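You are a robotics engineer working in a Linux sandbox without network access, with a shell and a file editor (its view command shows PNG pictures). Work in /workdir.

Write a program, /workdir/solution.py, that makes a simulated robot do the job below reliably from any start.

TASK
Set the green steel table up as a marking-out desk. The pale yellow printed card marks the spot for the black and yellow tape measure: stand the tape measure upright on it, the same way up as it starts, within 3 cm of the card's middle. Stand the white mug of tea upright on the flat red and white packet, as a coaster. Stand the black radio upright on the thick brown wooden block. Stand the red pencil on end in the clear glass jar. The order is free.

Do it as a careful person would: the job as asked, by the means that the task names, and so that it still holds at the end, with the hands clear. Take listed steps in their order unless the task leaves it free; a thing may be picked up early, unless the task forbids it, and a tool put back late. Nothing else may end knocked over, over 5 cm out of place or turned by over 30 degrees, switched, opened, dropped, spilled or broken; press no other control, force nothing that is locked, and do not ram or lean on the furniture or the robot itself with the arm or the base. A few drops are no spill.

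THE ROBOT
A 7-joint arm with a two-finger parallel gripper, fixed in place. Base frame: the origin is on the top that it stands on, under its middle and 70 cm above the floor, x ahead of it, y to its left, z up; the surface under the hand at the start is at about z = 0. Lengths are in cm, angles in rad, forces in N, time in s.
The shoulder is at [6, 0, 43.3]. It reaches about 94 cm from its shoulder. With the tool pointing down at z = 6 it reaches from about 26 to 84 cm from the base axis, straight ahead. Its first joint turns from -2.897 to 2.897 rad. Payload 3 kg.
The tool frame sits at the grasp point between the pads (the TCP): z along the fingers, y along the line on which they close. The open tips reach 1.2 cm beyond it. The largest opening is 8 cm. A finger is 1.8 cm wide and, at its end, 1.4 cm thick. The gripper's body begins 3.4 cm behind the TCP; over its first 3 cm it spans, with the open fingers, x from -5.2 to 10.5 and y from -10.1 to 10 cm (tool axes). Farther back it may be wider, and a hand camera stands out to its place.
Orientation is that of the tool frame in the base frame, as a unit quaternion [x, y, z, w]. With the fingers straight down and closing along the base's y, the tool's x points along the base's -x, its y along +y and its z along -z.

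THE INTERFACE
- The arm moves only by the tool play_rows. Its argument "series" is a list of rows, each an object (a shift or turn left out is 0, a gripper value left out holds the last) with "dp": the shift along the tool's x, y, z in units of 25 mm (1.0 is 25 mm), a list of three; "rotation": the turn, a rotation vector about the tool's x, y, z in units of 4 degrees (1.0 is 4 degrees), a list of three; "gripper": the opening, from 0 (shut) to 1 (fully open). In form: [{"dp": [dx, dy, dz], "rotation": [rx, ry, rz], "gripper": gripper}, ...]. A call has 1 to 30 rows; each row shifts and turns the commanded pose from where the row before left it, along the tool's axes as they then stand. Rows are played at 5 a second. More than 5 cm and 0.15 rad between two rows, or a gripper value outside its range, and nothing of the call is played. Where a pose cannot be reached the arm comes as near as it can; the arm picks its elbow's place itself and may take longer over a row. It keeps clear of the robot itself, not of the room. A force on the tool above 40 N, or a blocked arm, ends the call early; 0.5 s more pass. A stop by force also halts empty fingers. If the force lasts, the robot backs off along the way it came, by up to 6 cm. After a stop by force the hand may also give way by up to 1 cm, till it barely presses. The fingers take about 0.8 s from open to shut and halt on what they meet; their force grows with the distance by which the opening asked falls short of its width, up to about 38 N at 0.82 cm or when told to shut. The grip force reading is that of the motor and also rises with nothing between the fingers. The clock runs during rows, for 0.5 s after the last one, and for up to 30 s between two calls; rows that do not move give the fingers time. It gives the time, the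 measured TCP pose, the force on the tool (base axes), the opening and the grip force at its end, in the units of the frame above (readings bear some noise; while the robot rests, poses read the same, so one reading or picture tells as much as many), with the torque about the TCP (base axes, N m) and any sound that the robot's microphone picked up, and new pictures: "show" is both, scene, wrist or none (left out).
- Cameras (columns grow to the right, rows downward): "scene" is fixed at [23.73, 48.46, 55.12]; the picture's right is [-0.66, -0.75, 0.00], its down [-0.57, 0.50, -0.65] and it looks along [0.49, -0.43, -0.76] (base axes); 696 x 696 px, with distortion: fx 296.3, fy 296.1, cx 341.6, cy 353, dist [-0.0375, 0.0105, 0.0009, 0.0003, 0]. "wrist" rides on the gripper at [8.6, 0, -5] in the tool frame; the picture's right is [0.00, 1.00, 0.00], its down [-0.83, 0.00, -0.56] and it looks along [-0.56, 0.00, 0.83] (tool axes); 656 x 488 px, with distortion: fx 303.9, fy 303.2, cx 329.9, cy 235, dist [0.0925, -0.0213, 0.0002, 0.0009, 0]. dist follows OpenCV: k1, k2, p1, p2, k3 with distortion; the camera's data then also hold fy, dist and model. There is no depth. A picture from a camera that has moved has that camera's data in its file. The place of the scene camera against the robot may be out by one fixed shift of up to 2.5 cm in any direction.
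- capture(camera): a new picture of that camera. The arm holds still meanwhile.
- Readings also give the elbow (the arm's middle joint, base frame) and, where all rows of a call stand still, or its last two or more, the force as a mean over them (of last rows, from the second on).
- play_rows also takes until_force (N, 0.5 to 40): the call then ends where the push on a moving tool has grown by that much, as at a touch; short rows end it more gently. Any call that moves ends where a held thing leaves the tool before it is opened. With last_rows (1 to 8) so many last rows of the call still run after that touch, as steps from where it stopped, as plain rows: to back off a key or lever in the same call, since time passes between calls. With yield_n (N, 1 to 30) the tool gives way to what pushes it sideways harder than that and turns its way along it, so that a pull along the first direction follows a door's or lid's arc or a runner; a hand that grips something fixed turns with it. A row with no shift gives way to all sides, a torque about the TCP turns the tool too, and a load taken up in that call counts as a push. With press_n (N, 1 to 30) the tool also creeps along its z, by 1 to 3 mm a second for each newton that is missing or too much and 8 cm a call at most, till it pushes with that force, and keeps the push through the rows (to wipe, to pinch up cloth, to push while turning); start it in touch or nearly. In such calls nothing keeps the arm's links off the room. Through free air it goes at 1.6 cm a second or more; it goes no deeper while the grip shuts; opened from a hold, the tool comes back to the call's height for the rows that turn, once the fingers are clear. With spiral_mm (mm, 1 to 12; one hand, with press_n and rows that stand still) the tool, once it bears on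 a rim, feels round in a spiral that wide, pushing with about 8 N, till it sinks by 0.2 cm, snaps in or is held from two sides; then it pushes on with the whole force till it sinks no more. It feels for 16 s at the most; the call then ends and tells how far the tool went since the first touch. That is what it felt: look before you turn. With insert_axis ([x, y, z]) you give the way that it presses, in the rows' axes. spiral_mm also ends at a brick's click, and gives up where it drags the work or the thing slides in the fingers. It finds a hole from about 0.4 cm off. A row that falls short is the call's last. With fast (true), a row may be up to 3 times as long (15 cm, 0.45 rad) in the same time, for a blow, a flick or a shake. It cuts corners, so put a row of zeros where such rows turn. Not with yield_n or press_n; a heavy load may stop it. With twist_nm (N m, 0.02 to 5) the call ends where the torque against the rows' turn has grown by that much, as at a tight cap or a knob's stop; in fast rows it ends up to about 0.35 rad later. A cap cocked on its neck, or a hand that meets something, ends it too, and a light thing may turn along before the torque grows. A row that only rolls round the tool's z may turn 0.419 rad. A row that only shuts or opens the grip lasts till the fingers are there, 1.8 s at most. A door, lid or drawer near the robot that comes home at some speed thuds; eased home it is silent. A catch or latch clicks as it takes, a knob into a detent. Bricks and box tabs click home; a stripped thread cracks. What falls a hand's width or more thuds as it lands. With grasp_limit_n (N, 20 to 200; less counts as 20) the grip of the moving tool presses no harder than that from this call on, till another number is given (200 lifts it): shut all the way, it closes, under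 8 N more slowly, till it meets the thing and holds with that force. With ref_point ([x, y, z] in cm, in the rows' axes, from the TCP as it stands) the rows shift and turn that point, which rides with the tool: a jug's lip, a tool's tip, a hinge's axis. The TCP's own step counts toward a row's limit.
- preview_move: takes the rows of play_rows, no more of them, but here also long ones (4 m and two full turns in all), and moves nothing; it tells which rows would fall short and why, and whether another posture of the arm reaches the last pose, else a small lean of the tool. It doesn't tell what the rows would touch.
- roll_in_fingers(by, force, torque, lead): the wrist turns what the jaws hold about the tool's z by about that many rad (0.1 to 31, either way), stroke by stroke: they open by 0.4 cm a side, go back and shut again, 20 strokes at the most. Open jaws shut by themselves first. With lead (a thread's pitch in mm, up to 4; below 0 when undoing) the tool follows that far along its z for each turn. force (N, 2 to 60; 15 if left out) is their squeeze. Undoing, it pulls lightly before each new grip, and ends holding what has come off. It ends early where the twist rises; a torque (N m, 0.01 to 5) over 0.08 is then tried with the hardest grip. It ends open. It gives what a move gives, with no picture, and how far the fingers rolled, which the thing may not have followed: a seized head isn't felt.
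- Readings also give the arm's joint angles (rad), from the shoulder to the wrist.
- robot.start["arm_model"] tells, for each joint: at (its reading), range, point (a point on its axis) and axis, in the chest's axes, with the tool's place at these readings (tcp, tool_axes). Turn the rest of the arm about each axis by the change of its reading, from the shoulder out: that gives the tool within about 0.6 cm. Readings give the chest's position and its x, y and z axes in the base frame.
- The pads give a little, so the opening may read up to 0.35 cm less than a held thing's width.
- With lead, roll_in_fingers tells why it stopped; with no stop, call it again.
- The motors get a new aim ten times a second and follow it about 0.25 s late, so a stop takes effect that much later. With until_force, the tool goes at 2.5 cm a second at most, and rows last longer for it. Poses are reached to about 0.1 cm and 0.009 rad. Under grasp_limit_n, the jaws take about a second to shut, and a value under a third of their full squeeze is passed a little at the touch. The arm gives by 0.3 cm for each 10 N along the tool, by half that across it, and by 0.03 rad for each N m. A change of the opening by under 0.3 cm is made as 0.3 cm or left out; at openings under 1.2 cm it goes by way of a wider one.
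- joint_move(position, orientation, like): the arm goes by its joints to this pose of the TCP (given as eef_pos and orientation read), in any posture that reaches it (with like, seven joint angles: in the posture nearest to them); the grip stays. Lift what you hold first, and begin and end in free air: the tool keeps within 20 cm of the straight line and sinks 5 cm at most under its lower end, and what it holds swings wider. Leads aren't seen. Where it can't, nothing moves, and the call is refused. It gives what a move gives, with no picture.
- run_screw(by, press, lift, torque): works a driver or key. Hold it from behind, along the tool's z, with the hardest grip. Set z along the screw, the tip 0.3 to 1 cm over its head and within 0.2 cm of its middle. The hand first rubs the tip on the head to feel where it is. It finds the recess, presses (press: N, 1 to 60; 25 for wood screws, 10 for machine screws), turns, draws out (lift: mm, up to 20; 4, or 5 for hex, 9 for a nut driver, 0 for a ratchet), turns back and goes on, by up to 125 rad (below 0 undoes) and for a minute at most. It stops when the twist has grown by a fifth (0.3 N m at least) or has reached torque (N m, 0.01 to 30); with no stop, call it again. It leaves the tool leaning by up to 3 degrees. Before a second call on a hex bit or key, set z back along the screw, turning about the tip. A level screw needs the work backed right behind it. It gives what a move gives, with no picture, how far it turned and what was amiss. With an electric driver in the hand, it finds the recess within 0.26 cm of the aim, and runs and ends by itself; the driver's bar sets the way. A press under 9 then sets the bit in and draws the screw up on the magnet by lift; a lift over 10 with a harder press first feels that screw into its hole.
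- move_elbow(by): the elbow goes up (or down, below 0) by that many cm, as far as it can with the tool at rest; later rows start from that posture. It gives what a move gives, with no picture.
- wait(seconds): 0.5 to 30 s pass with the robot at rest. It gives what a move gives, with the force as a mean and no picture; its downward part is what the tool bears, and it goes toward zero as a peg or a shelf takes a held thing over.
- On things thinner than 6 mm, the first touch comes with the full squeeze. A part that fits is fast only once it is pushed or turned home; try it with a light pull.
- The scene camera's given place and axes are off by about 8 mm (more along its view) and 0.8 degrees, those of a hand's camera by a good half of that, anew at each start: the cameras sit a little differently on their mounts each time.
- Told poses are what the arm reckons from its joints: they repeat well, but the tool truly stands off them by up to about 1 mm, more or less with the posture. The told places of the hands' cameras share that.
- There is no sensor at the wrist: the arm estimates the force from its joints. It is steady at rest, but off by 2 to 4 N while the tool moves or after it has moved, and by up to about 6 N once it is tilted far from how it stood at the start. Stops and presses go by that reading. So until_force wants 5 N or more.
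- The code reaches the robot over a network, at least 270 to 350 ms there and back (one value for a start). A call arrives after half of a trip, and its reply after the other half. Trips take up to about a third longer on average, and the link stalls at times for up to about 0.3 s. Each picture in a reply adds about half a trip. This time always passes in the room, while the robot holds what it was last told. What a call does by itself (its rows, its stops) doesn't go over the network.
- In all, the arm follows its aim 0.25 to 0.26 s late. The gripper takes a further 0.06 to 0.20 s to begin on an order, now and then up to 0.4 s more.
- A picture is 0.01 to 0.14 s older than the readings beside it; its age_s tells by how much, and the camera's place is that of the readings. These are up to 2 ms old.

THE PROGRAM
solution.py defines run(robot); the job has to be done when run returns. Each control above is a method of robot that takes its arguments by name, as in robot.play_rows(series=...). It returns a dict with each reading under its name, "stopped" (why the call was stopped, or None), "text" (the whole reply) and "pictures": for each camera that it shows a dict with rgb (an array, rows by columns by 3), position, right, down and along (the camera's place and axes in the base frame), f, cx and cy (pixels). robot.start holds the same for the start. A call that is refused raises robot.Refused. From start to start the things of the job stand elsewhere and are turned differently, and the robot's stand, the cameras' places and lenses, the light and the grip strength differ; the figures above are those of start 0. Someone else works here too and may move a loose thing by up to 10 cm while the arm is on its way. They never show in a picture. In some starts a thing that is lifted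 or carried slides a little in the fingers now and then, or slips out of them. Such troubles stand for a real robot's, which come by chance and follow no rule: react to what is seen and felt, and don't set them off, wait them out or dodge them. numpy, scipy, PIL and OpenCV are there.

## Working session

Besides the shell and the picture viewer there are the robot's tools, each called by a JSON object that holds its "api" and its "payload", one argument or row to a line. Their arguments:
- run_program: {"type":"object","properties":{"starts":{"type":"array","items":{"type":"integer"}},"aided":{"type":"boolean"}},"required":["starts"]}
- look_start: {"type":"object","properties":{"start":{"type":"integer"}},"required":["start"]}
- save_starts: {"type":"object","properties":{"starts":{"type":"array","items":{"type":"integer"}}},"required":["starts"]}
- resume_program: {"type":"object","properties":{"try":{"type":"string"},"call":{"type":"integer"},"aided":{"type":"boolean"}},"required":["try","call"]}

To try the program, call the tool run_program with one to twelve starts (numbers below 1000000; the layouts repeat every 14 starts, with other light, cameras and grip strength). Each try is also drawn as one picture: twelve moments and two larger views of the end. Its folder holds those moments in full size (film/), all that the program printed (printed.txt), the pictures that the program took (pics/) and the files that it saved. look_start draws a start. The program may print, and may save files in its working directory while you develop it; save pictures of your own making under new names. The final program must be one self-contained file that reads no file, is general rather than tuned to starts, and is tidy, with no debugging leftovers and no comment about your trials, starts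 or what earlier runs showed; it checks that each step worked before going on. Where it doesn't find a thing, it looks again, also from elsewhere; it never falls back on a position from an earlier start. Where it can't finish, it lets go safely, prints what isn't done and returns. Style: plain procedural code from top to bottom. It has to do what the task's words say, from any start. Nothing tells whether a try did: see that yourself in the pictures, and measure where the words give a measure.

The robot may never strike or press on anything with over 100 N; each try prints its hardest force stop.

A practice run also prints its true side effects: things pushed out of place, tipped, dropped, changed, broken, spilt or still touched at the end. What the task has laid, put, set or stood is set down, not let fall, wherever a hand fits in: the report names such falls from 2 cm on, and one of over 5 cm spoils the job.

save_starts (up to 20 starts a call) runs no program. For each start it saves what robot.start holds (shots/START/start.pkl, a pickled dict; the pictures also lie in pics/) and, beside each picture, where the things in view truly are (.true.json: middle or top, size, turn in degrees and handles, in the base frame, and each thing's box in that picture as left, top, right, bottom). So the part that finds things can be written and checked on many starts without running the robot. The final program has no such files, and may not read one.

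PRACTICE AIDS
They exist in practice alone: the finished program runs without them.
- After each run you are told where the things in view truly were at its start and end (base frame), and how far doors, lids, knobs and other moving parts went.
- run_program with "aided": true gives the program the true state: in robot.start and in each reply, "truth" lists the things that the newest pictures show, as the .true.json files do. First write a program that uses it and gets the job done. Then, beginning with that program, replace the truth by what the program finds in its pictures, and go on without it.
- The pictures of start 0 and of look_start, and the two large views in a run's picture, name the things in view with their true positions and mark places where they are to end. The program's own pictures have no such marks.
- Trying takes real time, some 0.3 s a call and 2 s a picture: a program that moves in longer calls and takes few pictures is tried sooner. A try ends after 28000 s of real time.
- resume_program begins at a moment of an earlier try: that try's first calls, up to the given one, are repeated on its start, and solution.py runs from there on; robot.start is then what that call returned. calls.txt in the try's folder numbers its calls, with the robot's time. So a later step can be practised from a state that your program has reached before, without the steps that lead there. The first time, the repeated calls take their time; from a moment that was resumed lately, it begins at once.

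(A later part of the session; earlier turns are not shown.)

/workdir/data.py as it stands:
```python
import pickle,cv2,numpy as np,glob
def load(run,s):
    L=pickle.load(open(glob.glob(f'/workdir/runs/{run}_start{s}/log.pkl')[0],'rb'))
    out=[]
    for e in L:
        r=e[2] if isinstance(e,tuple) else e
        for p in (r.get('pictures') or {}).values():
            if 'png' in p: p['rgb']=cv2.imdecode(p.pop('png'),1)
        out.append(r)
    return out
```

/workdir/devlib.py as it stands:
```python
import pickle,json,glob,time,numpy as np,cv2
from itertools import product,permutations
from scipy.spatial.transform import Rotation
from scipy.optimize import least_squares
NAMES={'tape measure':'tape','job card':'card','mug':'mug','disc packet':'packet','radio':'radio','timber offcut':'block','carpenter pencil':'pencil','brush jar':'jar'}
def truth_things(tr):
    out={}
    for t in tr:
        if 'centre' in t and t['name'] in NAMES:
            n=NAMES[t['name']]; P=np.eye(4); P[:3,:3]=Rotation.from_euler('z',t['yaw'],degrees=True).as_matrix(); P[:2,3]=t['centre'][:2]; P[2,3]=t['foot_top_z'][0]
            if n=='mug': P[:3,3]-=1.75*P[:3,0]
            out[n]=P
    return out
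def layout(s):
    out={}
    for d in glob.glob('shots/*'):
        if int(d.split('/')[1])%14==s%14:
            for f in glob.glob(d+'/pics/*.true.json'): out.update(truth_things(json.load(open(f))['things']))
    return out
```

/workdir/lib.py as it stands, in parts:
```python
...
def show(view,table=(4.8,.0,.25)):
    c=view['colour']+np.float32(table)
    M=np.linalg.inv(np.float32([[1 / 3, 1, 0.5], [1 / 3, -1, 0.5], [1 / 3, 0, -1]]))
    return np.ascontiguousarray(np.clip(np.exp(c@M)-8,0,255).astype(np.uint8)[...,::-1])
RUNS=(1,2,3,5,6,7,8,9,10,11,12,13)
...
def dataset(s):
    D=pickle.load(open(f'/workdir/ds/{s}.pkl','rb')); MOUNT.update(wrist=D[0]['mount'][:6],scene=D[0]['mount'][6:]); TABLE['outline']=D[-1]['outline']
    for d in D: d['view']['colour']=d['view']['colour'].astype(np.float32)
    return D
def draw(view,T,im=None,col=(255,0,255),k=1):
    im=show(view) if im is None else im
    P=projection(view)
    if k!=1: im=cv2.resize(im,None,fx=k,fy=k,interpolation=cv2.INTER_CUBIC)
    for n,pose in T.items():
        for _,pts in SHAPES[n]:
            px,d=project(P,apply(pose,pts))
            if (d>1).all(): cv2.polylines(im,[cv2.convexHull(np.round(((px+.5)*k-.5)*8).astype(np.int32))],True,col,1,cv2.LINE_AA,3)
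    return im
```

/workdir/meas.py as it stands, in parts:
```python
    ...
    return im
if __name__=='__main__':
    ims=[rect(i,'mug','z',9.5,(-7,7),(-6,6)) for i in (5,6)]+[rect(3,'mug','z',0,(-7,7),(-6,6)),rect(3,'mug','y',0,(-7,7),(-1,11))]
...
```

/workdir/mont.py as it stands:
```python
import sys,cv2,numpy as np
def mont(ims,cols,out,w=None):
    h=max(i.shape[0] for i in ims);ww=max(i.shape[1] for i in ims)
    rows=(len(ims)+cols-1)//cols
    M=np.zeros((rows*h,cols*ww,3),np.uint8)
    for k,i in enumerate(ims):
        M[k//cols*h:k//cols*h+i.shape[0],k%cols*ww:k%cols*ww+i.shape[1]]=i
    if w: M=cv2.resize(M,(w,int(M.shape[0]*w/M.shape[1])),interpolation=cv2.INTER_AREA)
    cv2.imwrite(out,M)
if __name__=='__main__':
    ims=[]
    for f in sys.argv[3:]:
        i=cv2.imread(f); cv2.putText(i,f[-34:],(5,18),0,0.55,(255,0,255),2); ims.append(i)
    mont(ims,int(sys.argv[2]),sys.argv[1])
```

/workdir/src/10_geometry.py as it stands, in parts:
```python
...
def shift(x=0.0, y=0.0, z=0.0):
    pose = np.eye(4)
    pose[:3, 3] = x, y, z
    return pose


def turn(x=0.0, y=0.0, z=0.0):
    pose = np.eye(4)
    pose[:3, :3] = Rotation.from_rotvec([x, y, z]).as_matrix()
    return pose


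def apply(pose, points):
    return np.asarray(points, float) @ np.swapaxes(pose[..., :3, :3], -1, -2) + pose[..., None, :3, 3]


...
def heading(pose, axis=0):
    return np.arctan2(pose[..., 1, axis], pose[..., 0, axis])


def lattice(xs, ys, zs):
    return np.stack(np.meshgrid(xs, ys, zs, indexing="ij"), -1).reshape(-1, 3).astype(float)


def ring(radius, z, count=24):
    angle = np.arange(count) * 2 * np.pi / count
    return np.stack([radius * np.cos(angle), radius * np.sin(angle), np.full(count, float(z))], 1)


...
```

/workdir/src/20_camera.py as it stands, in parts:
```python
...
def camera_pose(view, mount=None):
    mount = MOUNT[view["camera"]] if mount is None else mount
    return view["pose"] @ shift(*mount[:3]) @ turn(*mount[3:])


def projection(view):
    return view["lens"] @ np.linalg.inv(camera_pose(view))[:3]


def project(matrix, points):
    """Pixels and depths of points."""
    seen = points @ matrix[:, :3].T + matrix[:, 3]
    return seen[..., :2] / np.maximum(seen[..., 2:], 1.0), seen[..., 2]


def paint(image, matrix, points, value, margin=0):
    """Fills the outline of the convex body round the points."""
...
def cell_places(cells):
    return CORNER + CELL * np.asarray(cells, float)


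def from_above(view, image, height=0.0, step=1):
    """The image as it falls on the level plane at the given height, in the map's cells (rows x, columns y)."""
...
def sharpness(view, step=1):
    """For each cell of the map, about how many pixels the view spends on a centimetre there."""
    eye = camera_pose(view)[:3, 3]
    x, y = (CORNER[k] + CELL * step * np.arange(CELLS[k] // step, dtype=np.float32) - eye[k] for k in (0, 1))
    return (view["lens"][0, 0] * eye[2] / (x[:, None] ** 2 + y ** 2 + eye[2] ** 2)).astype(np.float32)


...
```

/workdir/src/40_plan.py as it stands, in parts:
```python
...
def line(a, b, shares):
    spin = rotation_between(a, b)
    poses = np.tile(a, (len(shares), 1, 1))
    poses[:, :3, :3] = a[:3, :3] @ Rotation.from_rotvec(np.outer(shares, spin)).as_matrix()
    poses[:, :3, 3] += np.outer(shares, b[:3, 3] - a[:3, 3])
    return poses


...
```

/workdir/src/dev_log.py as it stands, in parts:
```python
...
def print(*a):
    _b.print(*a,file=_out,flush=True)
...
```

View /workdir/v/a.png

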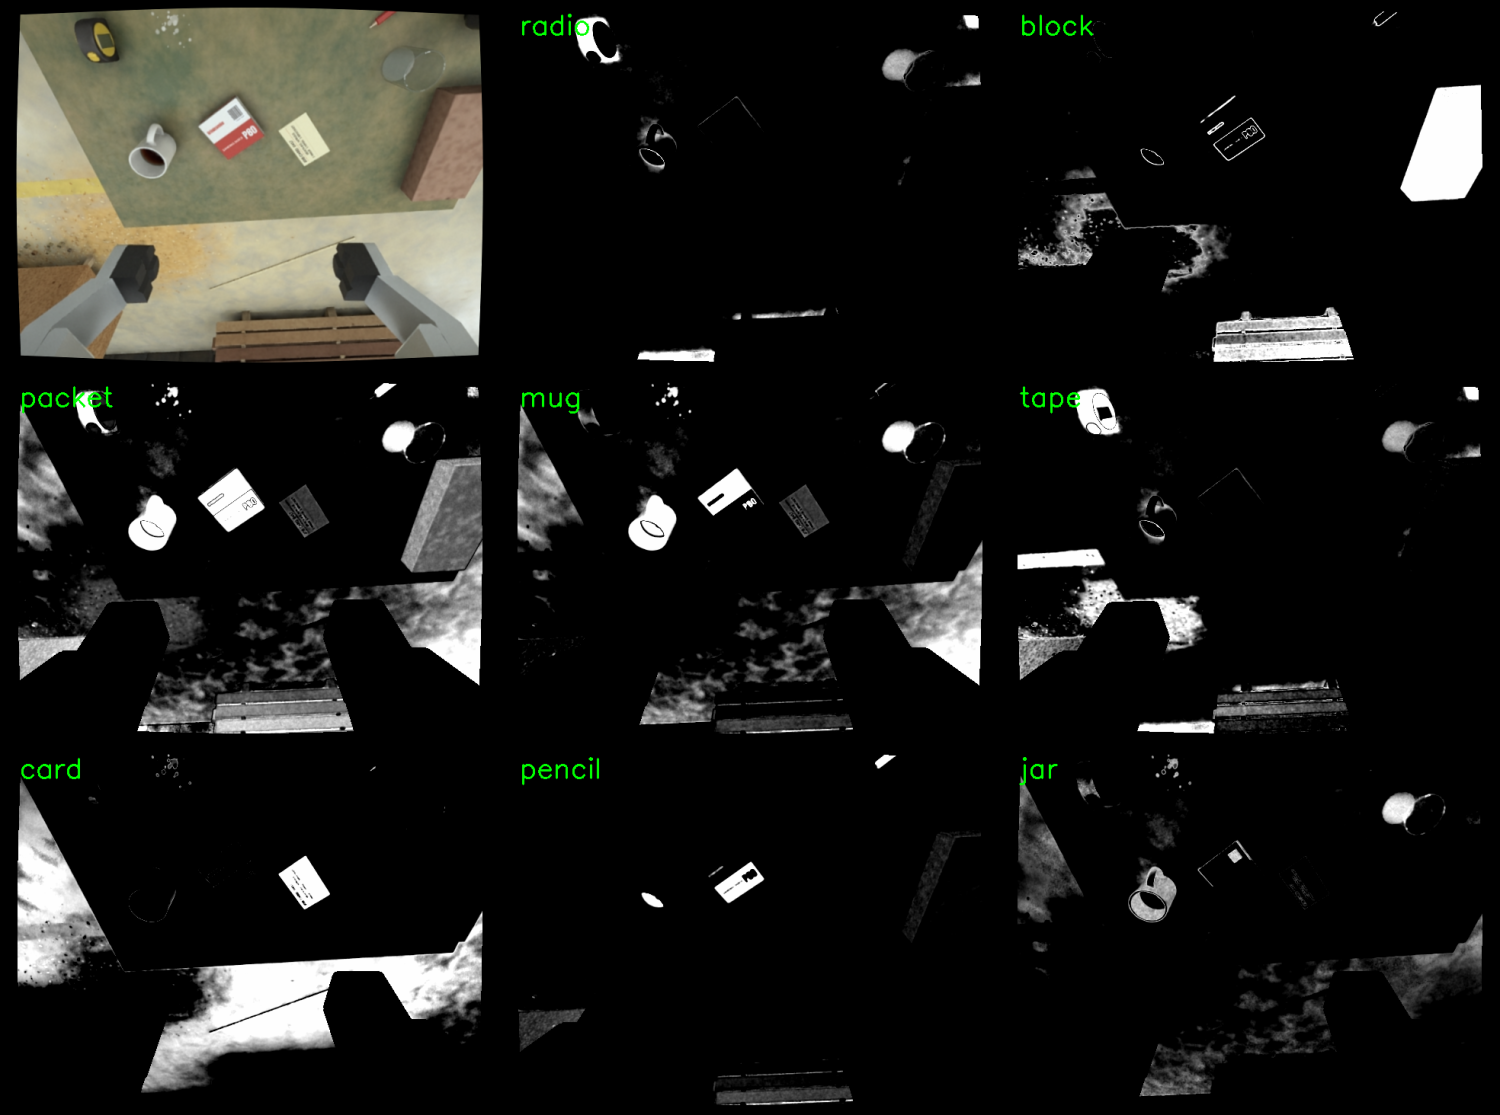

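```bash
cd /workdir && cat > src/25_shapes.py <<'E'
# ---------------------------------------------------------------------------
# Finding things
# ---------------------------------------------------------------------------

def box(x, y, low, high, bevel=0.0):
    """The corners of a box with these half sizes and heights, its edges rounded by the bevel."""
    cuts = bevel * np.array([*(1 - np.eye(3)), *(0.3 + 0.7 * np.eye(3))]) if bevel else np.zeros((1, 3))
    corners = [lattice((-1, 1), (-1, 1), (-1, 1)) * (np.array([x, y, (high - low) / 2]) - cut) for cut in cuts]
    return np.vstack(corners) + (0, 0, (high + low) / 2)


DOME = [(-3.55, 0), (3.55, 0)] + [(3.6 * np.cos(a), 3.1 + 3.6 * np.sin(a)) for a in np.linspace(0, np.pi, 11)]
MUG_HANDLE = np.array([(4.9, 0, 8.1), (6, 0, 8), (6.9, 0, 7), (7.1, 0, 5.7), (6.8, 0, 4.4), (5.9, 0, 3.1), (4.9, 0, 2.6)])

# The convex body by which each thing is known, in its own frame, and the smaller parts that stand out from it.
BODY = {
    "radio": box(13, 4.2, 0.6, 15.6, 1.3),
    "block": box(14, 7, 0, 6),
    "packet": box(5.5, 5.5, 0, 2.5),
    "mug": np.vstack([ring(3.8, 0), ring(4.0, 9.5)]),
    "tape": np.array([(x, y, z) for x, z in DOME for y in (-1.65, 1.65)]),
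    "card": box(6.35, 3.8, 0, 0.1),
    "pencil": box(5.5, 0.65, 0, 0.8, 0.25),
    "jar": ring(3.15, 0.4),
}
PARTS = {"radio": box(9.6, 0.7, 15, 19.1), "mug": box(1.9, 0.8, 2, 8.6) + (5.7, 0, 0)}

ON_LEVEL, ANY_WAY = (0, 1, 5), (0, 1, 2, 3, 4, 5)


def likeness(view, name):
    """How well each pixel's colour suits the thing, from -1 to 1."""
    if name not in view:
        light, red, yellow = np.moveaxis(view["colour"], 2, 0)
        is_red = (red - 0.32) / 0.12
        is_grey = np.minimum((-0.12 - yellow) / 0.05, (0.1 - red) / 0.04)
        is_black = np.minimum.reduce([(-0.16 - yellow - 0.17 * light) / 0.06, (0.05 - light) / 0.12, (0.12 - red) / 0.04])
        rules = {
            "radio": is_black,
            "block": np.minimum.reduce([(red - 0.105) / 0.04, (0.33 - red) / 0.05, (0.16 - yellow) / 0.05]),
            "packet": np.maximum(is_grey, (red - 0.24) / 0.1),
            "mug": np.maximum(np.minimum(is_grey, (light + 0.35) / 0.15), np.minimum(is_red, (-0.5 - light) / 0.2)),
            "tape": np.maximum(is_black, np.minimum((yellow - 0.17) / 0.07, (0.25 - red) / 0.05)),
            "card": np.minimum.reduce([(light - 0.3) / 0.12, (yellow + 0.15) / 0.03, (0.09 - red) / 0.04]),
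            "pencil": is_red,
            "jar": np.minimum.reduce([(-0.13 - yellow) / 0.06, (0.42 - np.abs(light)) / 0.1, (0.01 - red) / 0.03]),
        }
        for key, rule in rules.items():
            view[key] = cv2.morphologyEx(np.clip(rule, -1, 1).astype(np.float32), cv2.MORPH_CLOSE, np.ones((3, 3)))
    return view[name]


def pixel_values(image, pixels):
    pixels = np.clip(pixels, -9, 9999).astype(np.float32)
    return cv2.remap(image, pixels.reshape(len(pixels), -1, 2), None, cv2.INTER_LINEAR).reshape(pixels.shape[:-1])


def unhidden(view, name, things, bottom):
    """The pixels in which neither the robot nor another thing may hide a thing that stands at that height."""
    free, matrix = view["free"].copy(), projection(view)
    for other, pose in things.items():
        body = apply(pose, BODY[other])
        if other not in (name, "jar") and body[:, 2].max() > bottom + 0.3:
            paint(free, matrix, body, 0, 2)
            if other in PARTS:
                paint(free, matrix, apply(pose, PARTS[other]), 0, 1)
    return free.astype(np.float32)


def outline(matrix, body, count=64):
    """Points along the outline of a convex body as a camera sees it, and the outward ways in the picture."""
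    pixels, depth = project(matrix, body)
    body, pixels = body[depth > 1.5], pixels[depth > 1.5]
    if len(body) < 4:
        return np.zeros((0, 3)), np.zeros((0, 2))
    first = cv2.convexHull(pixels.astype(np.float32), returnPoints=False)[:, 0]
    second = np.roll(first, -1)
    ends = np.append(0, np.cumsum(np.linalg.norm(body[second] - body[first], axis=1)))
    side, share = np.divmod(np.interp((np.arange(count) + 0.5) / count * ends[-1], ends, np.arange(len(ends))), 1)
    first, second = first[side.astype(int)], second[side.astype(int)]
    way = pixels[second] - pixels[first]
    way = way[:, ::-1] * (1, -1) / np.maximum(np.linalg.norm(way, axis=1, keepdims=True), 1e-6)
    return body[first] + share[:, None] * (body[second] - body[first]), way


def find_edges(view, free, name, pose, reach):
    """Seeks the thing's edge across its outline: the points in sight, their ways, and the edge's offset and strength."""
    matrix = projection(view)
    points, ways = outline(matrix, apply(pose, BODY[name]))
    pixels, depth = project(matrix, points)
    if len(points):
        across = pixels[:, None] + np.arange(-4, 5, 2)[:, None] * ways[:, None]
        shown = pixel_values(free, across).min(1) > 0.9
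        points, ways, pixels, depth = points[shown], ways[shown], pixels[shown], depth[shown]
    if not len(points):
        return points, ways, depth, depth, depth
    size = depth / view["lens"][0, 0]
    step = np.clip(reach / size / 8, 0.6, 4)
    across = pixels[:, None] + (np.arange(-11, 12) * step[:, None])[..., None] * ways[:, None]
    kernel = np.float32([[1, 1, 1, 0, -1, -1, -1]]) / 3
    drop = cv2.filter2D(pixel_values(likeness(view, name), across), -1, kernel)
    drop = (drop * cv2.erode(pixel_values(free, across), np.ones((1, 7))))[:, 3:-3]
    best = np.argmax(drop * (1 - 0.4 * (np.arange(-8, 9) / 8) ** 2), 1)
    peak = np.maximum(drop - 0.6 * drop[np.arange(len(best)), best][:, None], 0)
    peak = peak * (np.abs(np.arange(17) - best[:, None]) < 3) + 1e-6
    offset = peak @ np.arange(-8, 9) / peak.sum(1) * step * size
    return points, ways, size, offset, drop[np.arange(len(best)), best]


def fit(name, pose, views, things, freedoms=ON_LEVEL, reaches=(2.0, 1.2, 0.7, 0.5)):
    """Fits the thing's outline to the views: its pose, how well it agrees, and how much of it is in sight."""
    bottom = apply(pose, BODY[name])[:, 2].min()
    frees = [unhidden(view, name, things, bottom) for view in views]
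    units = np.array([1, 1, 1, 0.15, 0.15, 0.15])
    nudges = [shift(*twist[:3]) @ turn(*twist[3:]) for twist in 0.01 * np.diag(units)[list(freedoms)]]
    for reach in reaches:
        normal, pull = 4 * np.eye(len(nudges)), np.zeros(len(nudges))
        moves = np.array([pose @ nudge @ np.linalg.inv(pose) for nudge in nudges])
        for view, free in zip(views, frees):
            points, ways, size, offset, strength = find_edges(view, free, name, pose, reach)
            slide = project(projection(view), apply(moves, points))[0] - project(projection(view), points)[0]
            slope = (slide * ways).sum(2) * size / 0.01
            weight = np.clip(strength - 0.4, 0, 1) / (1 + (2.5 * offset / reach) ** 2) / (0.01 + size ** 2)
            normal += slope * weight @ slope.T
            pull += slope * weight @ offset
        twist = np.zeros(6)
        twist[list(freedoms)] = np.clip(np.linalg.solve(normal, pull), -reach, reach)
        pose = pose @ shift(*twist[:3]) @ turn(*(twist * units)[3:])
    return (pose, *agreement(name, pose, views, frees))


def agreement(name, pose, views, frees):
    """How well the views bear a pose out, from 0 to 1, and how many whole outlines they show together."""
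    middle, score, total, sight = apply(pose, BODY[name]).mean(0), 0.0, 1e-9, 0.0
    for view, free in zip(views, frees):
        points, _, size, offset, strength = find_edges(view, free, name, pose, 0.6)
        if len(points):
            inner = project(projection(view), middle + np.array([0.4, 0.75])[:, None, None] * (points - middle))[0]
            shown = pixel_values(free, inner) + 1e-3
            filled = np.average(np.clip(pixel_values(likeness(view, name), inner) + 0.6, 0, 1), weights=shown)
            edged = np.clip((strength - 0.2) / 0.5, 0, 1) * (np.abs(offset) < 0.25 + 1.5 * size)
            weight = 1 / (0.1 + size)
            score, total, sight = score + filled * weight @ edged, total + weight.sum(), sight + len(points) / 64
    return score / total, sight


def candidates(name, views, things, bottom=0.0, count=3):
    """The places on the table where the colours seen from above best match the thing's footprint."""
    heights = np.linspace(*np.percentile(BODY[name][:, 2], (0, 100)), 11)[[1, 5, 8]] + bottom
    filled, seen = 0.0, 1e-3
    for view in views:
        free = unhidden(view, name, things, bottom)
        shown = np.array([from_above(view, free, z, 2) for z in heights])
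        layers = [from_above(view, np.where(free > 0, likeness(view, name), 1), z, 2) for z in heights]
        weight = shown.mean(0) ** 3 * np.minimum(sharpness(view, 2), 6)
        filled, seen = filled + weight * np.where(shown > 0.5, layers, 1).min(0), seen + weight
    filled = (filled / (seen + 0.3)).astype(np.float32)
    middle, scores = 36, []
    yaws = np.arange(1 if name in ("mug", "jar") else 18) * np.pi / 18
    for yaw in yaws:
        corners = apply(turn(z=yaw), BODY[name])[:, 1::-1] / (2 * CELL) + middle
        inside = np.zeros((2 * middle + 1,) * 2, np.float32)
        cv2.fillConvexPoly(inside, cv2.convexHull(np.round(corners * 8).astype(np.int32)), 1, shift=3)
        around = cv2.dilate(inside, np.ones((9, 9))) - cv2.dilate(inside, np.ones((3, 3)))
        inside = cv2.erode(inside, np.ones((1, 1) if name == "pencil" else (3, 3)))
        scores.append(cv2.filter2D(filled, -1, inside / inside.sum() - 0.7 * around / around.sum()))
    table = np.zeros(filled.shape, np.uint8)
    cv2.fillConvexPoly(table, ((TABLE["outline"] - CORNER)[:, ::-1] / (2 * CELL)).astype(np.int32), 1)
    best, poses = np.max(scores, 0) * cv2.dilate(table, np.ones((13, 13))), []
    while len(poses) < count and best.max() > 0.3:
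        i, j = np.unravel_index(best.argmax(), best.shape)
        poses.append(shift(*cell_places((2 * i, 2 * j)), bottom) @ turn(z=yaws[np.argmax([s[i, j] for s in scores])]))
        cv2.circle(best, (int(j), int(i)), 8, 0, -1)
    return poses
E
sed -i 's/for _,pts in SHAPES\[n\]:/for pts in [BODY[n]]+([PARTS[n]] if n in PARTS else []):/' lib.py
cat >> lib.py <<'E'
def err(n,P,Q):
    per={'packet':90,'mug':360,'jar':1e-6}.get(n,180); a=np.degrees(heading(P)-heading(Q))
    return np.linalg.norm((P-Q)[:2,3]),abs((a+per/2)%per-per/2)
E
cat > t10.py <<'E'
from lib import *
for s in RUNS:
    D=[d for d in dataset(s) if d['k']<5]; V=[d['view'] for d in D]; T=D[-1]['T']; things={}; t=time.time(); out=[]
    for n in BODY:
        F=[fit(n,p,V,things) for p in candidates(n,V,things)]
        if not F: out.append(n+' NONE'); continue
        b=max(F,key=lambda f:f[1]); things[n]=b[0]; e=err(n,b[0],T[n])
        other=max([f[1] for f in F if err(n,f[0],T[n])[0]>1.5],default=0)
        out.append('%s %.2f/%.0f q%.2f(%.2f)%s'%(n[:3],e[0],e[1] if n!='mug' else 0,b[1],other,' !!!' if e[0]>.6 else ''))
    print(s,'%.1fs'%(time.time()-t),' | '.join(out))
E
python3 t10.py
```

```text
1 1.9s rad 0.44/0 q0.74(0.35) | blo 0.12/0 q0.99(0.53) | pac 0.17/0 q0.98(0.28) | mug 0.10/0 q0.89(0.40) | tap 0.21/4 q0.81(0.33) | car 0.07/0 q0.81(0.36) | pen 0.07/0 q1.00(0.65) | jar 0.01/0 q0.88(0.16)
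2 1.9s rad 0.32/0 q0.75(0.54) | blo 0.11/0 q1.00(0.58) | pac 0.19/0 q0.99(0.30) | mug 0.29/0 q0.87(0.46) | tap 59.92/2 q0.56(0.56) !!! | car 0.12/0 q0.99(0.30) | pen 0.10/0 q1.00(0.66) | jar 0.12/0 q0.82(0.32)
3 1.7s rad 0.43/1 q0.75(0.47) | blo 0.19/0 q1.00(0.57) | pac 0.10/0 q0.96(0.21) | mug 0.04/0 q0.93(0.48) | tap 0.31/7 q0.78(0.00) | car 0.14/0 q0.99(0.43) | pen 0.11/0 q1.00(0.59) | jar 0.26/0 q0.69(0.23)
5 1.5s rad 1.34/9 q0.58(0.22) !!! | blo 0.12/1 q0.92(0.47) | pac 0.11/0 q0.99(0.17) | mug 0.22/0 q0.90(0.20) | tap 0.17/1 q0.92(0.28) | car 0.06/1 q0.98(0.44) | pen 0.04/0 q0.98(0.00) | jar 0.02/0 q0.96(0.35)
6 1.8s rad 0.38/0 q0.68(0.45) | blo 0.09/0 q1.00(0.57) | pac 0.04/0 q0.99(0.42) | mug 0.23/0 q0.96(0.43) | tap 0.13/3 q0.87(0.63) | car 0.12/0 q0.99(0.40) | pen 0.04/0 q1.00(0.71) | jar 0.17/0 q0.81(0.22)
7 1.8s rad 0.58/1 q0.71(0.35) | blo 0.21/0 q1.00(0.51) | pac 0.14/0 q0.97(0.28) | mug 75.29/0 q0.37(0.37) !!! | tap 0.05/0 q0.90(0.37) | car 0.04/0 q0.98(0.44) | pen 0.07/0 q1.00(0.65) | jar 0.04/0 q0.97(0.41)
8 1.7s rad 0.42/0 q0.71(0.40) | blo 0.10/0 q1.00(0.52) | pac 0.26/1 q0.96(0.15) | mug 0.12/0 q0.90(0.37) | tap 0.21/1 q0.66(0.32) | car 0.07/0 q1.00(0.44) | pen 0.08/0 q1.00(0.60) | jar 0.07/0 q0.98(0.07)
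9 1.5s rad 0.54/1 q0.76(0.38) | blo 0.10/0 q0.99(0.51) | pac 0.22/1 q0.99(0.38) | mug 0.16/0 q0.85(0.33) | tap 0.22/3 q0.70(0.34) | car 0.12/0 q0.96(0.43) | pen 0.07/0 q1.00(0.61) | jar 0.13/0 q0.88(0.17)
10 1.8s rad 0.29/2 q0.82(0.60) | blo 0.14/0 q0.98(0.00) | pac 0.19/0 q0.99(0.20) | mug 0.24/0 q0.88(0.45) | tap 0.07/2 q0.88(0.25) | car 0.12/0 q1.00(0.44) | pen 0.08/0 q1.00(0.79) | jar 0.13/0 q0.82(0.00)
11 1.9s rad 0.42/0 q0.88(0.55) | blo 0.14/1 q1.00(0.00) | pac 0.05/0 q0.99(0.35) | mug 0.18/0 q0.90(0.29) | tap 0.21/1 q0.76(0.31) | car 0.08/0 q0.98(0.56) | pen 0.07/0 q1.00(0.72) | jar 0.06/0 q0.89(0.00)
12 1.8s rad 0.54/1 q0.83(0.27) | blo 0.06/0 q1.00(0.57) | pac 0.02/1 q0.99(0.28) | mug 0.08/0 q0.95(0.32) | tap 0.10/5 q0.89(0.09) | car 0.05/0 q0.98(0.44) | pen 0.05/0 q1.00(0.64) | jar 0.16/0 q0.89(0.27)
13 1.5s rad 0.36/0 q0.71(0.45) | blo 0.13/0 q1.00(0.00) | pac 0.09/0 q0.99(0.28) | mug 0.25/0 q0.95(0.31) | tap 0.19/4 q0.85(0.29) | car 0.10/0 q1.00(0.48) | pen 0.10/0 q1.00(0.63) | jar 0.07/0 q0.94(0.00)
```

```bash
cd /workdir && cat > t11.py <<'E'
from lib import *
def crops(s,n,ks,pose=None,size=110,cams=('wrist','scene')):
    out=[]
    for d in dataset(s):
        if d['k'] not in ks or d['view']['camera'] not in cams: continue
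        v=d['view']; P=d['T'][n]; px,dep=project(projection(v),apply(P,BODY[n]))
        c=px.mean(0); h=max(np.ptp(px,axis=0).max()*.8,25)
        if dep.min()<2 or not(0<c[0]<v['free'].shape[1] and 0<c[1]<v['free'].shape[0]): continue
        A=np.float32([[size/h,0,size-c[0]*size/h],[0,size/h,size-c[1]*size/h]])
        a=cv2.warpAffine(show(v)//np.where(v['free']>0,1,2).astype(np.uint8)[...,None],A,(2*size,2*size),flags=cv2.INTER_CUBIC)
        b=cv2.cvtColor(cv2.warpAffine(((likeness(v,n)+1)*127).astype(np.uint8),A,(2*size,2*size)),cv2.COLOR_GRAY2BGR)
        cv2.polylines(b,[cv2.convexHull((px@A[:,:2].T+A[:,2]).astype(np.int32))],True,(255,0,255))
        cv2.putText(b,'%d k%d %s'%(s,d['k'],v['camera'][0]),(3,14),0,.5,(0,255,0)); out.append(np.vstack([a,b]))
    return out
if __name__=='__main__':
    mont(crops(2,'tape',range(5))[:4]+crops(7,'mug',range(5))[:4]+crops(5,'radio',range(5))[:3]+crops(1,'radio',range(5))[:5],8,'v/a.png')
E
python3 t11.py
```

```text
(no output)
```

View /workdir/v/a.png

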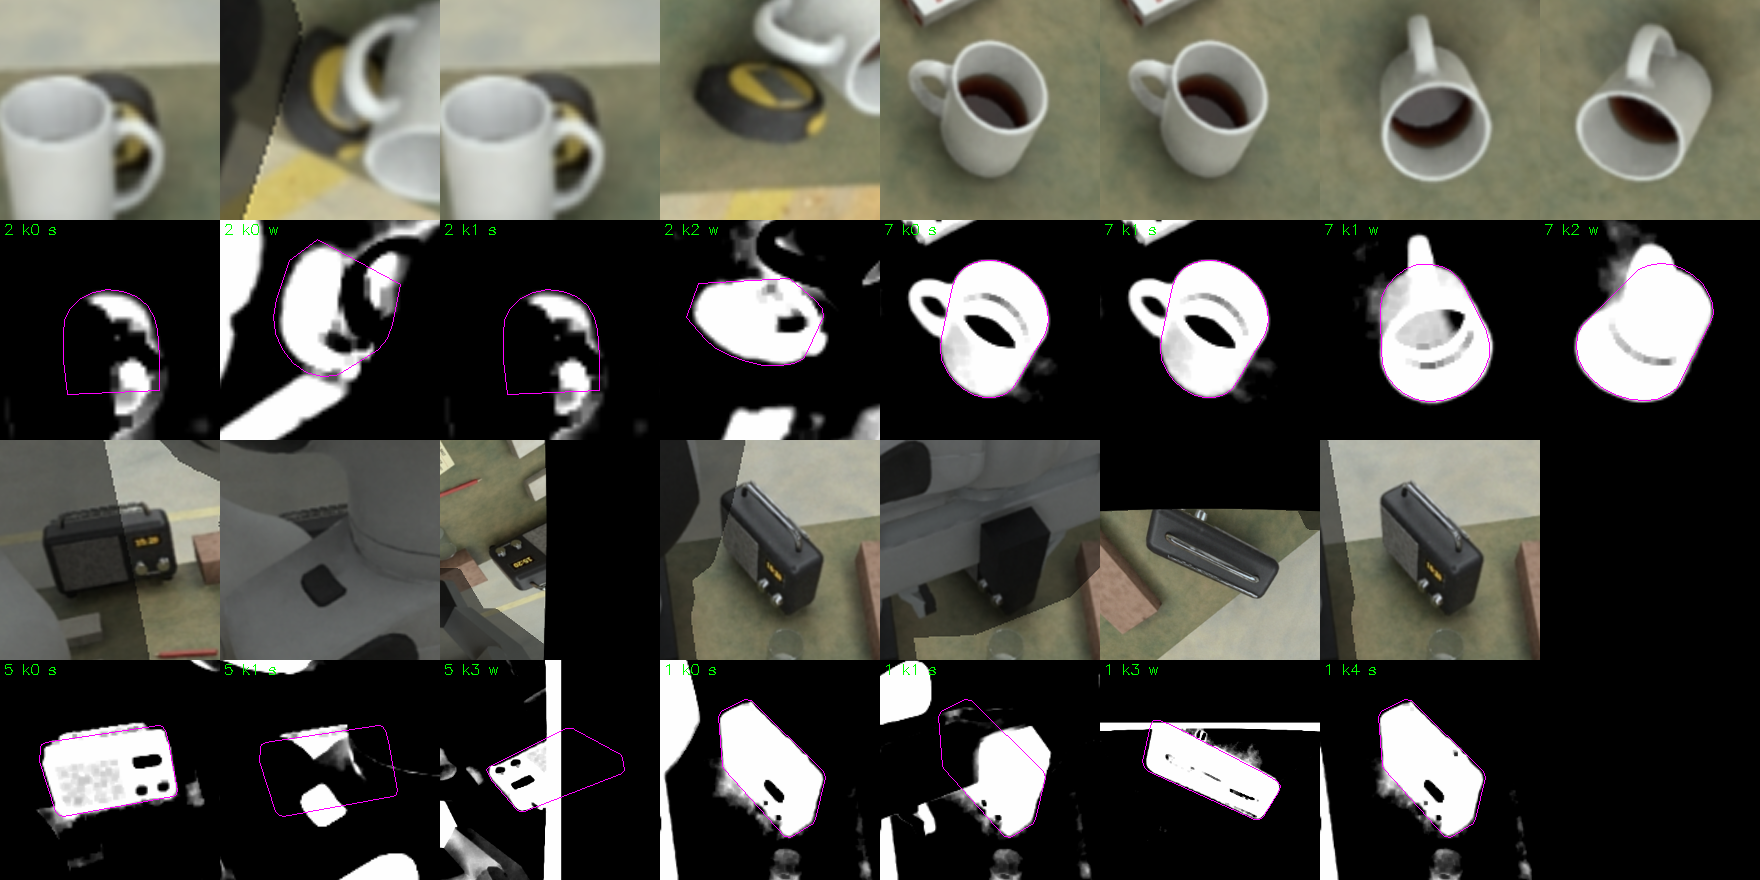

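```bash
cd /workdir && cat > t12.py <<'E'
from lib import *
# cache crops' views for radio/tape/mug where the thing is upright and known
import lib
from scipy.optimize import minimize
name=sys.argv[1]; C=[]
for s in RUNS:
    for d in dataset(s):
        if name in d['bad'] or d['bad'] or d['k']%2 and d['k']>4: continue
        v=d['view']; P=d['T'][name]
        if P[2,3]>.2: continue
        px,dep=project(projection(v),apply(P,BODY[name]))
        if dep.min()<3: continue
        free=unhidden(v,name,d['T'],0)
        pts,*_=find_edges(v,free,name,P,.6)
        if len(pts)<30: continue
        x0,y0=np.maximum(px.min(0)-25,0).astype(int); x1,y1=(px.max(0)+25).astype(int)
        lens=v['lens'].copy(); lens[:2,2]-=(x0,y0)
        C.append((dict(camera='wrist',lens=lens,pose=camera_pose(v),colour=v['colour'][y0:y1,x0:x1].astype(np.float16),free=free[y0:y1,x0:x1].astype(np.uint8)),P,s,d['k']))
print(len(C)); pickle.dump(C,open(f'ds/{name}.pkl','wb'))
E
for n in radio tape mug jar; do python3 t12.py $n; done; ls -la ds/*[a-z].pkl
```

```text
67
109
87
109
-rw-r--r-- 1 agent agent  6404252 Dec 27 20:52 ds/jar.pkl
-rw-r--r-- 1 agent agent 22936331 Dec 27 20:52 ds/mug.pkl
-rw-r--r-- 1 agent agent 22289390 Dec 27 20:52 ds/radio.pkl
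-rw-r--r-- 1 agent agent 16597812 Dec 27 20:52 ds/tape.pkl
```

```bash
cd /workdir && cat > t13.py <<'E'
from lib import *
ims=[]
for name in ('radio','tape','mug','jar'):
    C=pickle.load(open(f'ds/{name}.pkl','rb')); I=[];O=[]
    for v,P,s,k in C:
        v['colour']=v['colour'].astype(np.float32); M=projection(v)
        pts,ways=outline(M,apply(P,BODY[name]),200); px,dep=project(M,pts); size=dep/v['lens'][0,0]
        for sign,A in((-1,I),(1,O)):
            q=px+sign*ways*(1.5+.35/size)[:,None]
            ok=pixel_values(v['free'].astype(np.float32),q[:,None])[:,0]>.9
            A.append(np.stack([pixel_values(np.ascontiguousarray(v['colour'][...,c]),q[:,None])[:,0] for c in range(3)],1)[ok])
    I=np.vstack(I);O=np.vstack(O); pickle.dump((I,O),open(f'ds/{name}_io.pkl','wb'))
    rl=(-1.8,.8);ry=(-.4,.25)
    H=[np.histogram2d(c[:,0],c[:,2],bins=(130,100),range=(rl,ry))[0] for c in(I,O)]
    im=np.zeros((130,100,3),np.uint8); im[...,2]=np.clip(np.sqrt(H[0])*70,0,255); im[...,1]=np.clip(np.sqrt(H[1])*70,0,255)
    im=cv2.resize(im,None,fx=4,fy=4,interpolation=0)
    for t in np.arange(-1.5,.8,.5): y=int((t-rl[0])*200); cv2.line(im,(0,y),(400,y),(255,255,255) if t==0 else (90,70,70)); cv2.putText(im,'%.1f'%t,(0,y),0,.4,(255,255,0))
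    for t in np.arange(-.3,.25,.1): x=int((t-ry[0])/.65*400); cv2.line(im,(x,0),(x,520),(255,255,255) if abs(t)<.01 else (90,70,70)); cv2.putText(im,'%.1f'%t,(x,515),0,.4,(255,255,0))
    cv2.putText(im,name,(300,20),0,.6,(255,255,255)); ims.append(im)
mont(ims,4,'v/a.png')
E
python3 t13.py
```

```text
(no output)
```

View /workdir/v/a.png

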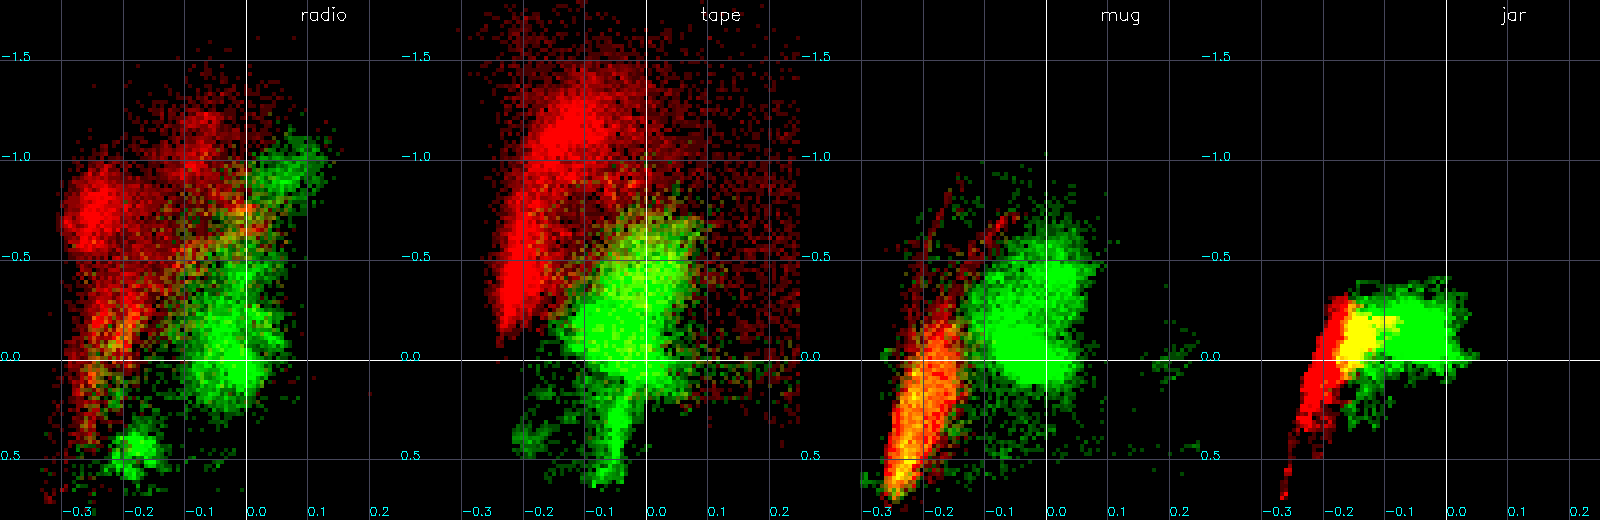

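```bash
cd /workdir && cat > t14.py <<'E'
import lib
from lib import *
name=sys.argv[1]
C=pickle.load(open(f'ds/{name}.pkl','rb'))
for v,P,s,k in C:
    v['colour']=v['colour'].astype(np.float32); v['ch']=[np.ascontiguousarray(v['colour'][...,i]) for i in range(3)]
def setup(x):
    if name=='radio':
        BODY[name]=box(x[0],x[1],x[2],x[3],x[4])
        rule=lambda l,r,y: np.minimum.reduce([(x[5]-y-x[6]*l)/x[7],(x[8]-l)/.12,(0.12-r)/.04])
    if name=='tape':
        D=[(-x[0],x[3]),(x[0],x[3])]+[(x[1]*np.cos(a),x[4]-x[1]+x[1]*np.sin(a)) for a in np.linspace(0,np.pi,11)]
        BODY[name]=np.array([(a,y,z) for a,z in D for y in(-x[2],x[2])])
        rule=lambda l,r,y: np.maximum(np.minimum.reduce([(x[5]-y-x[6]*l)/x[7],(x[8]-l)/.12,(0.12-r)/.04]),np.minimum((y-x[9])/.07,(.25-r)/.05))
    if name=='mug':
        BODY[name]=np.vstack([ring(x[0],0),ring(x[1],x[2])])
        rule=lambda l,r,y: np.maximum(np.minimum((x[3]-y-x[4]*l)/x[5],(0.1-r)/.04),np.minimum((r-.06)/.04,(-.5-l)/.2))
    if name=='jar':
        BODY[name]=ring(x[0],x[1])
        rule=lambda l,r,y: np.minimum.reduce([(x[2]-y+x[3]*l)/x[4],(.5-abs(l))/.1,(x[5]-r)/.03])
    for v,*_ in C: v[name]=cv2.morphologyEx(np.clip(rule(*v['ch']),-1,1).astype(np.float32),cv2.MORPH_CLOSE,np.ones((3,3)))
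def cost(x,verbose=False):
    setup(x); E=[]
    for v,P,s,k in C:
        Q,q,sight=fit(name,P,[v],{},reaches=(1.2,.7,.5)); e=err(name,Q,P); E.append((e[0],e[1]*(name in('radio','tape')),q))
    E=np.array(E)
    if verbose: print(np.round(x,3).tolist(),'\n',np.percentile(E,[2,10,50,90,98],axis=0).T)
    return np.mean(E[:,0]+.03*E[:,1]+(1-E[:,2]))
X={'radio':([13,4.2,.6,15.6,1.3,-.17,.13,.06,.3],[.1,.1,.2,.1,.2,.015,.02,.02,.08]),
'tape':([3.55,3.6,1.65,0,6.7,-.17,.17,.06,.05,.17],[.1,.1,.05,.1,.1,.015,.02,.02,.05,.03]),
'mug':([3.8,4.,9.5,-.12,0,.05],[.05,.05,.1,.01,.02,.02]),
'jar':([3.15,.4,-.13,0,.06,.01],[.05,.1,.01,.03,.02,.01])}[name]
m,sd=map(np.array,X); rng=np.random.default_rng(0); cost(m,True)
for it in range(9):
    pop=m+sd*rng.standard_normal((16,len(m))); c=[cost(p) for p in pop]; top=pop[np.argsort(c)[:4]]
    m=top.mean(0); sd=sd*.88
cost(m,True)
E
export OMP_NUM_THREADS=1; (python3 t14.py radio; python3 t14.py jar) > o1.txt 2>&1 & (python3 t14.py tape; python3 t14.py mug) > o2.txt 2>&1; wait; cat o1.txt o2.txt
```

```text
[13.0, 4.2, 0.6, 15.6, 1.3, -0.17, 0.13, 0.06, 0.3] 
 [[0.08 0.29 0.51 0.88 1.12]
 [0.03 0.14 0.68 1.69 3.22]
 [0.48 0.62 0.85 0.97 1.  ]]
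[12.784, 4.179, 0.958, 15.542, 1.641, -0.163, 0.17, 0.077, 0.387] 
 [[0.04 0.06 0.16 0.4  0.62]
 [0.03 0.2  0.59 1.32 1.88]
 [0.67 0.74 0.91 0.98 1.  ]]
[3.15, 0.4, -0.13, 0.0, 0.06, 0.01] 
 [[0.02 0.06 0.12 0.29 0.43]
 [0.   0.   0.   0.   0.  ]
 [0.4  0.69 0.88 1.   1.  ]]
[3.169, 0.303, -0.13, -0.009, 0.052, 0.017] 
 [[0.02 0.04 0.1  0.21 0.33]
 [0.   0.   0.   0.   0.  ]
 [0.38 0.7  0.87 1.   1.  ]]
[3.55, 3.6, 1.65, 0.0, 6.7, -0.17, 0.17, 0.06, 0.05, 0.17] 
 [[0.02 0.06 0.2  0.35 0.54]
 [0.06 0.27 1.61 5.86 8.15]
 [0.53 0.69 0.88 0.97 0.98]]
[3.406, 3.413, 1.592, -0.004, 6.564, -0.15, 0.214, 0.077, -0.02, 0.144] 
 [[0.01 0.03 0.13 0.32 0.37]
 [0.03 0.15 1.02 2.56 4.44]
 [0.65 0.75 0.89 0.94 1.  ]]
[3.8, 4.0, 9.5, -0.12, 0.0, 0.05] 
 [[0.07 0.09 0.19 0.32 0.44]
 [0.   0.   0.   0.   0.  ]
 [0.67 0.81 0.9  0.97 1.  ]]
[3.636, 4.101, 9.567, -0.131, -0.01, 0.055] 
 [[0.02 0.03 0.11 0.2  0.28]
 [0.   0.   0.   0.   0.  ]
 [0.65 0.81 0.91 0.98 1.  ]]
```

```bash
cd /workdir && python3 - <<'E'
s=open('src/25_shapes.py').read()
s=s.replace("DOME = [(-3.55, 0), (3.55, 0)] + [(3.6 * np.cos(a), 3.1 + 3.6 * np.sin(a))","DOME = [(-3.4, 0), (3.4, 0)] + [(3.4 * np.cos(a), 3.2 + 3.4 * np.sin(a))")
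s=s.replace("box(13, 4.2, 0.6, 15.6, 1.3)","box(12.8, 4.2, 0.9, 15.55, 1.6)").replace("ring(3.8, 0), ring(4.0, 9.5)","ring(3.65, 0), ring(4.05, 9.55)").replace("(-1.65, 1.65)","(-1.6, 1.6)").replace("ring(3.15, 0.4)","ring(3.17, 0.3)")
a=s.index("        is_red = "); b=s.index("        for key, rule")
s=s[:a]+'''        is_grey = np.minimum((-0.13 - yellow) / 0.05, (0.1 - red) / 0.04)
        is_black = np.minimum((-0.158 - yellow - 0.19 * light) / 0.075, (0.12 - red) / 0.04)
        is_tea = np.minimum((red - 0.06) / 0.04, (-0.5 - light) / 0.2)
        is_yellow = np.minimum((yellow - 0.15) / 0.07, (0.25 - red) / 0.05)
        rules = {
            "radio": np.minimum(is_black, (0.38 - light) / 0.12),
            "block": np.minimum.reduce([(red - 0.105) / 0.04, (0.33 - red) / 0.05, (0.16 - yellow) / 0.05]),
            "packet": np.maximum(is_grey, (red - 0.24) / 0.1),
            "mug": np.maximum(is_grey, is_tea),
            "tape": np.maximum(np.minimum(is_black, -light / 0.12), is_yellow),
            "card": np.minimum.reduce([(light - 0.3) / 0.12, (yellow + 0.15) / 0.03, (0.09 - red) / 0.04]),
            "pencil": (red - 0.32) / 0.12,
            "jar": np.minimum.reduce([(-0.13 - yellow) / 0.05, (0.5 - np.abs(light)) / 0.1, (0.017 - red) / 0.03]),
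        }
'''+s[b:]
open('src/25_shapes.py','w').write(s)
E
cat > t15.py <<'E'
from lib import *
ims=[]
for s in (1,7,9):
    D=[d for d in dataset(s) if d['view']['camera']=='wrist']
    for lo,hi,t in((.3,.9,'packet'),(1.1,1.195,'block'),(1.2,1.3,'jar')):
        pass
    held=[d for d in D if d['gap']<2.5]
    groups=[];
    for d in held:
        if groups and d['k']==groups[-1][-1]['k']+1: groups[-1].append(d)
        else: groups.append([d])
    for g in groups:
        for d in g[1:3]:
            T={n:P for n,P in d['T'].items() if n in('packet','block','jar')}
            ims.append(cv2.resize(draw(d['view'],T),None,fx=.5,fy=.5,interpolation=cv2.INTER_AREA))
mont(ims,6,'v/a.png')
E
python3 t15.py
```

```text
(no output)
```

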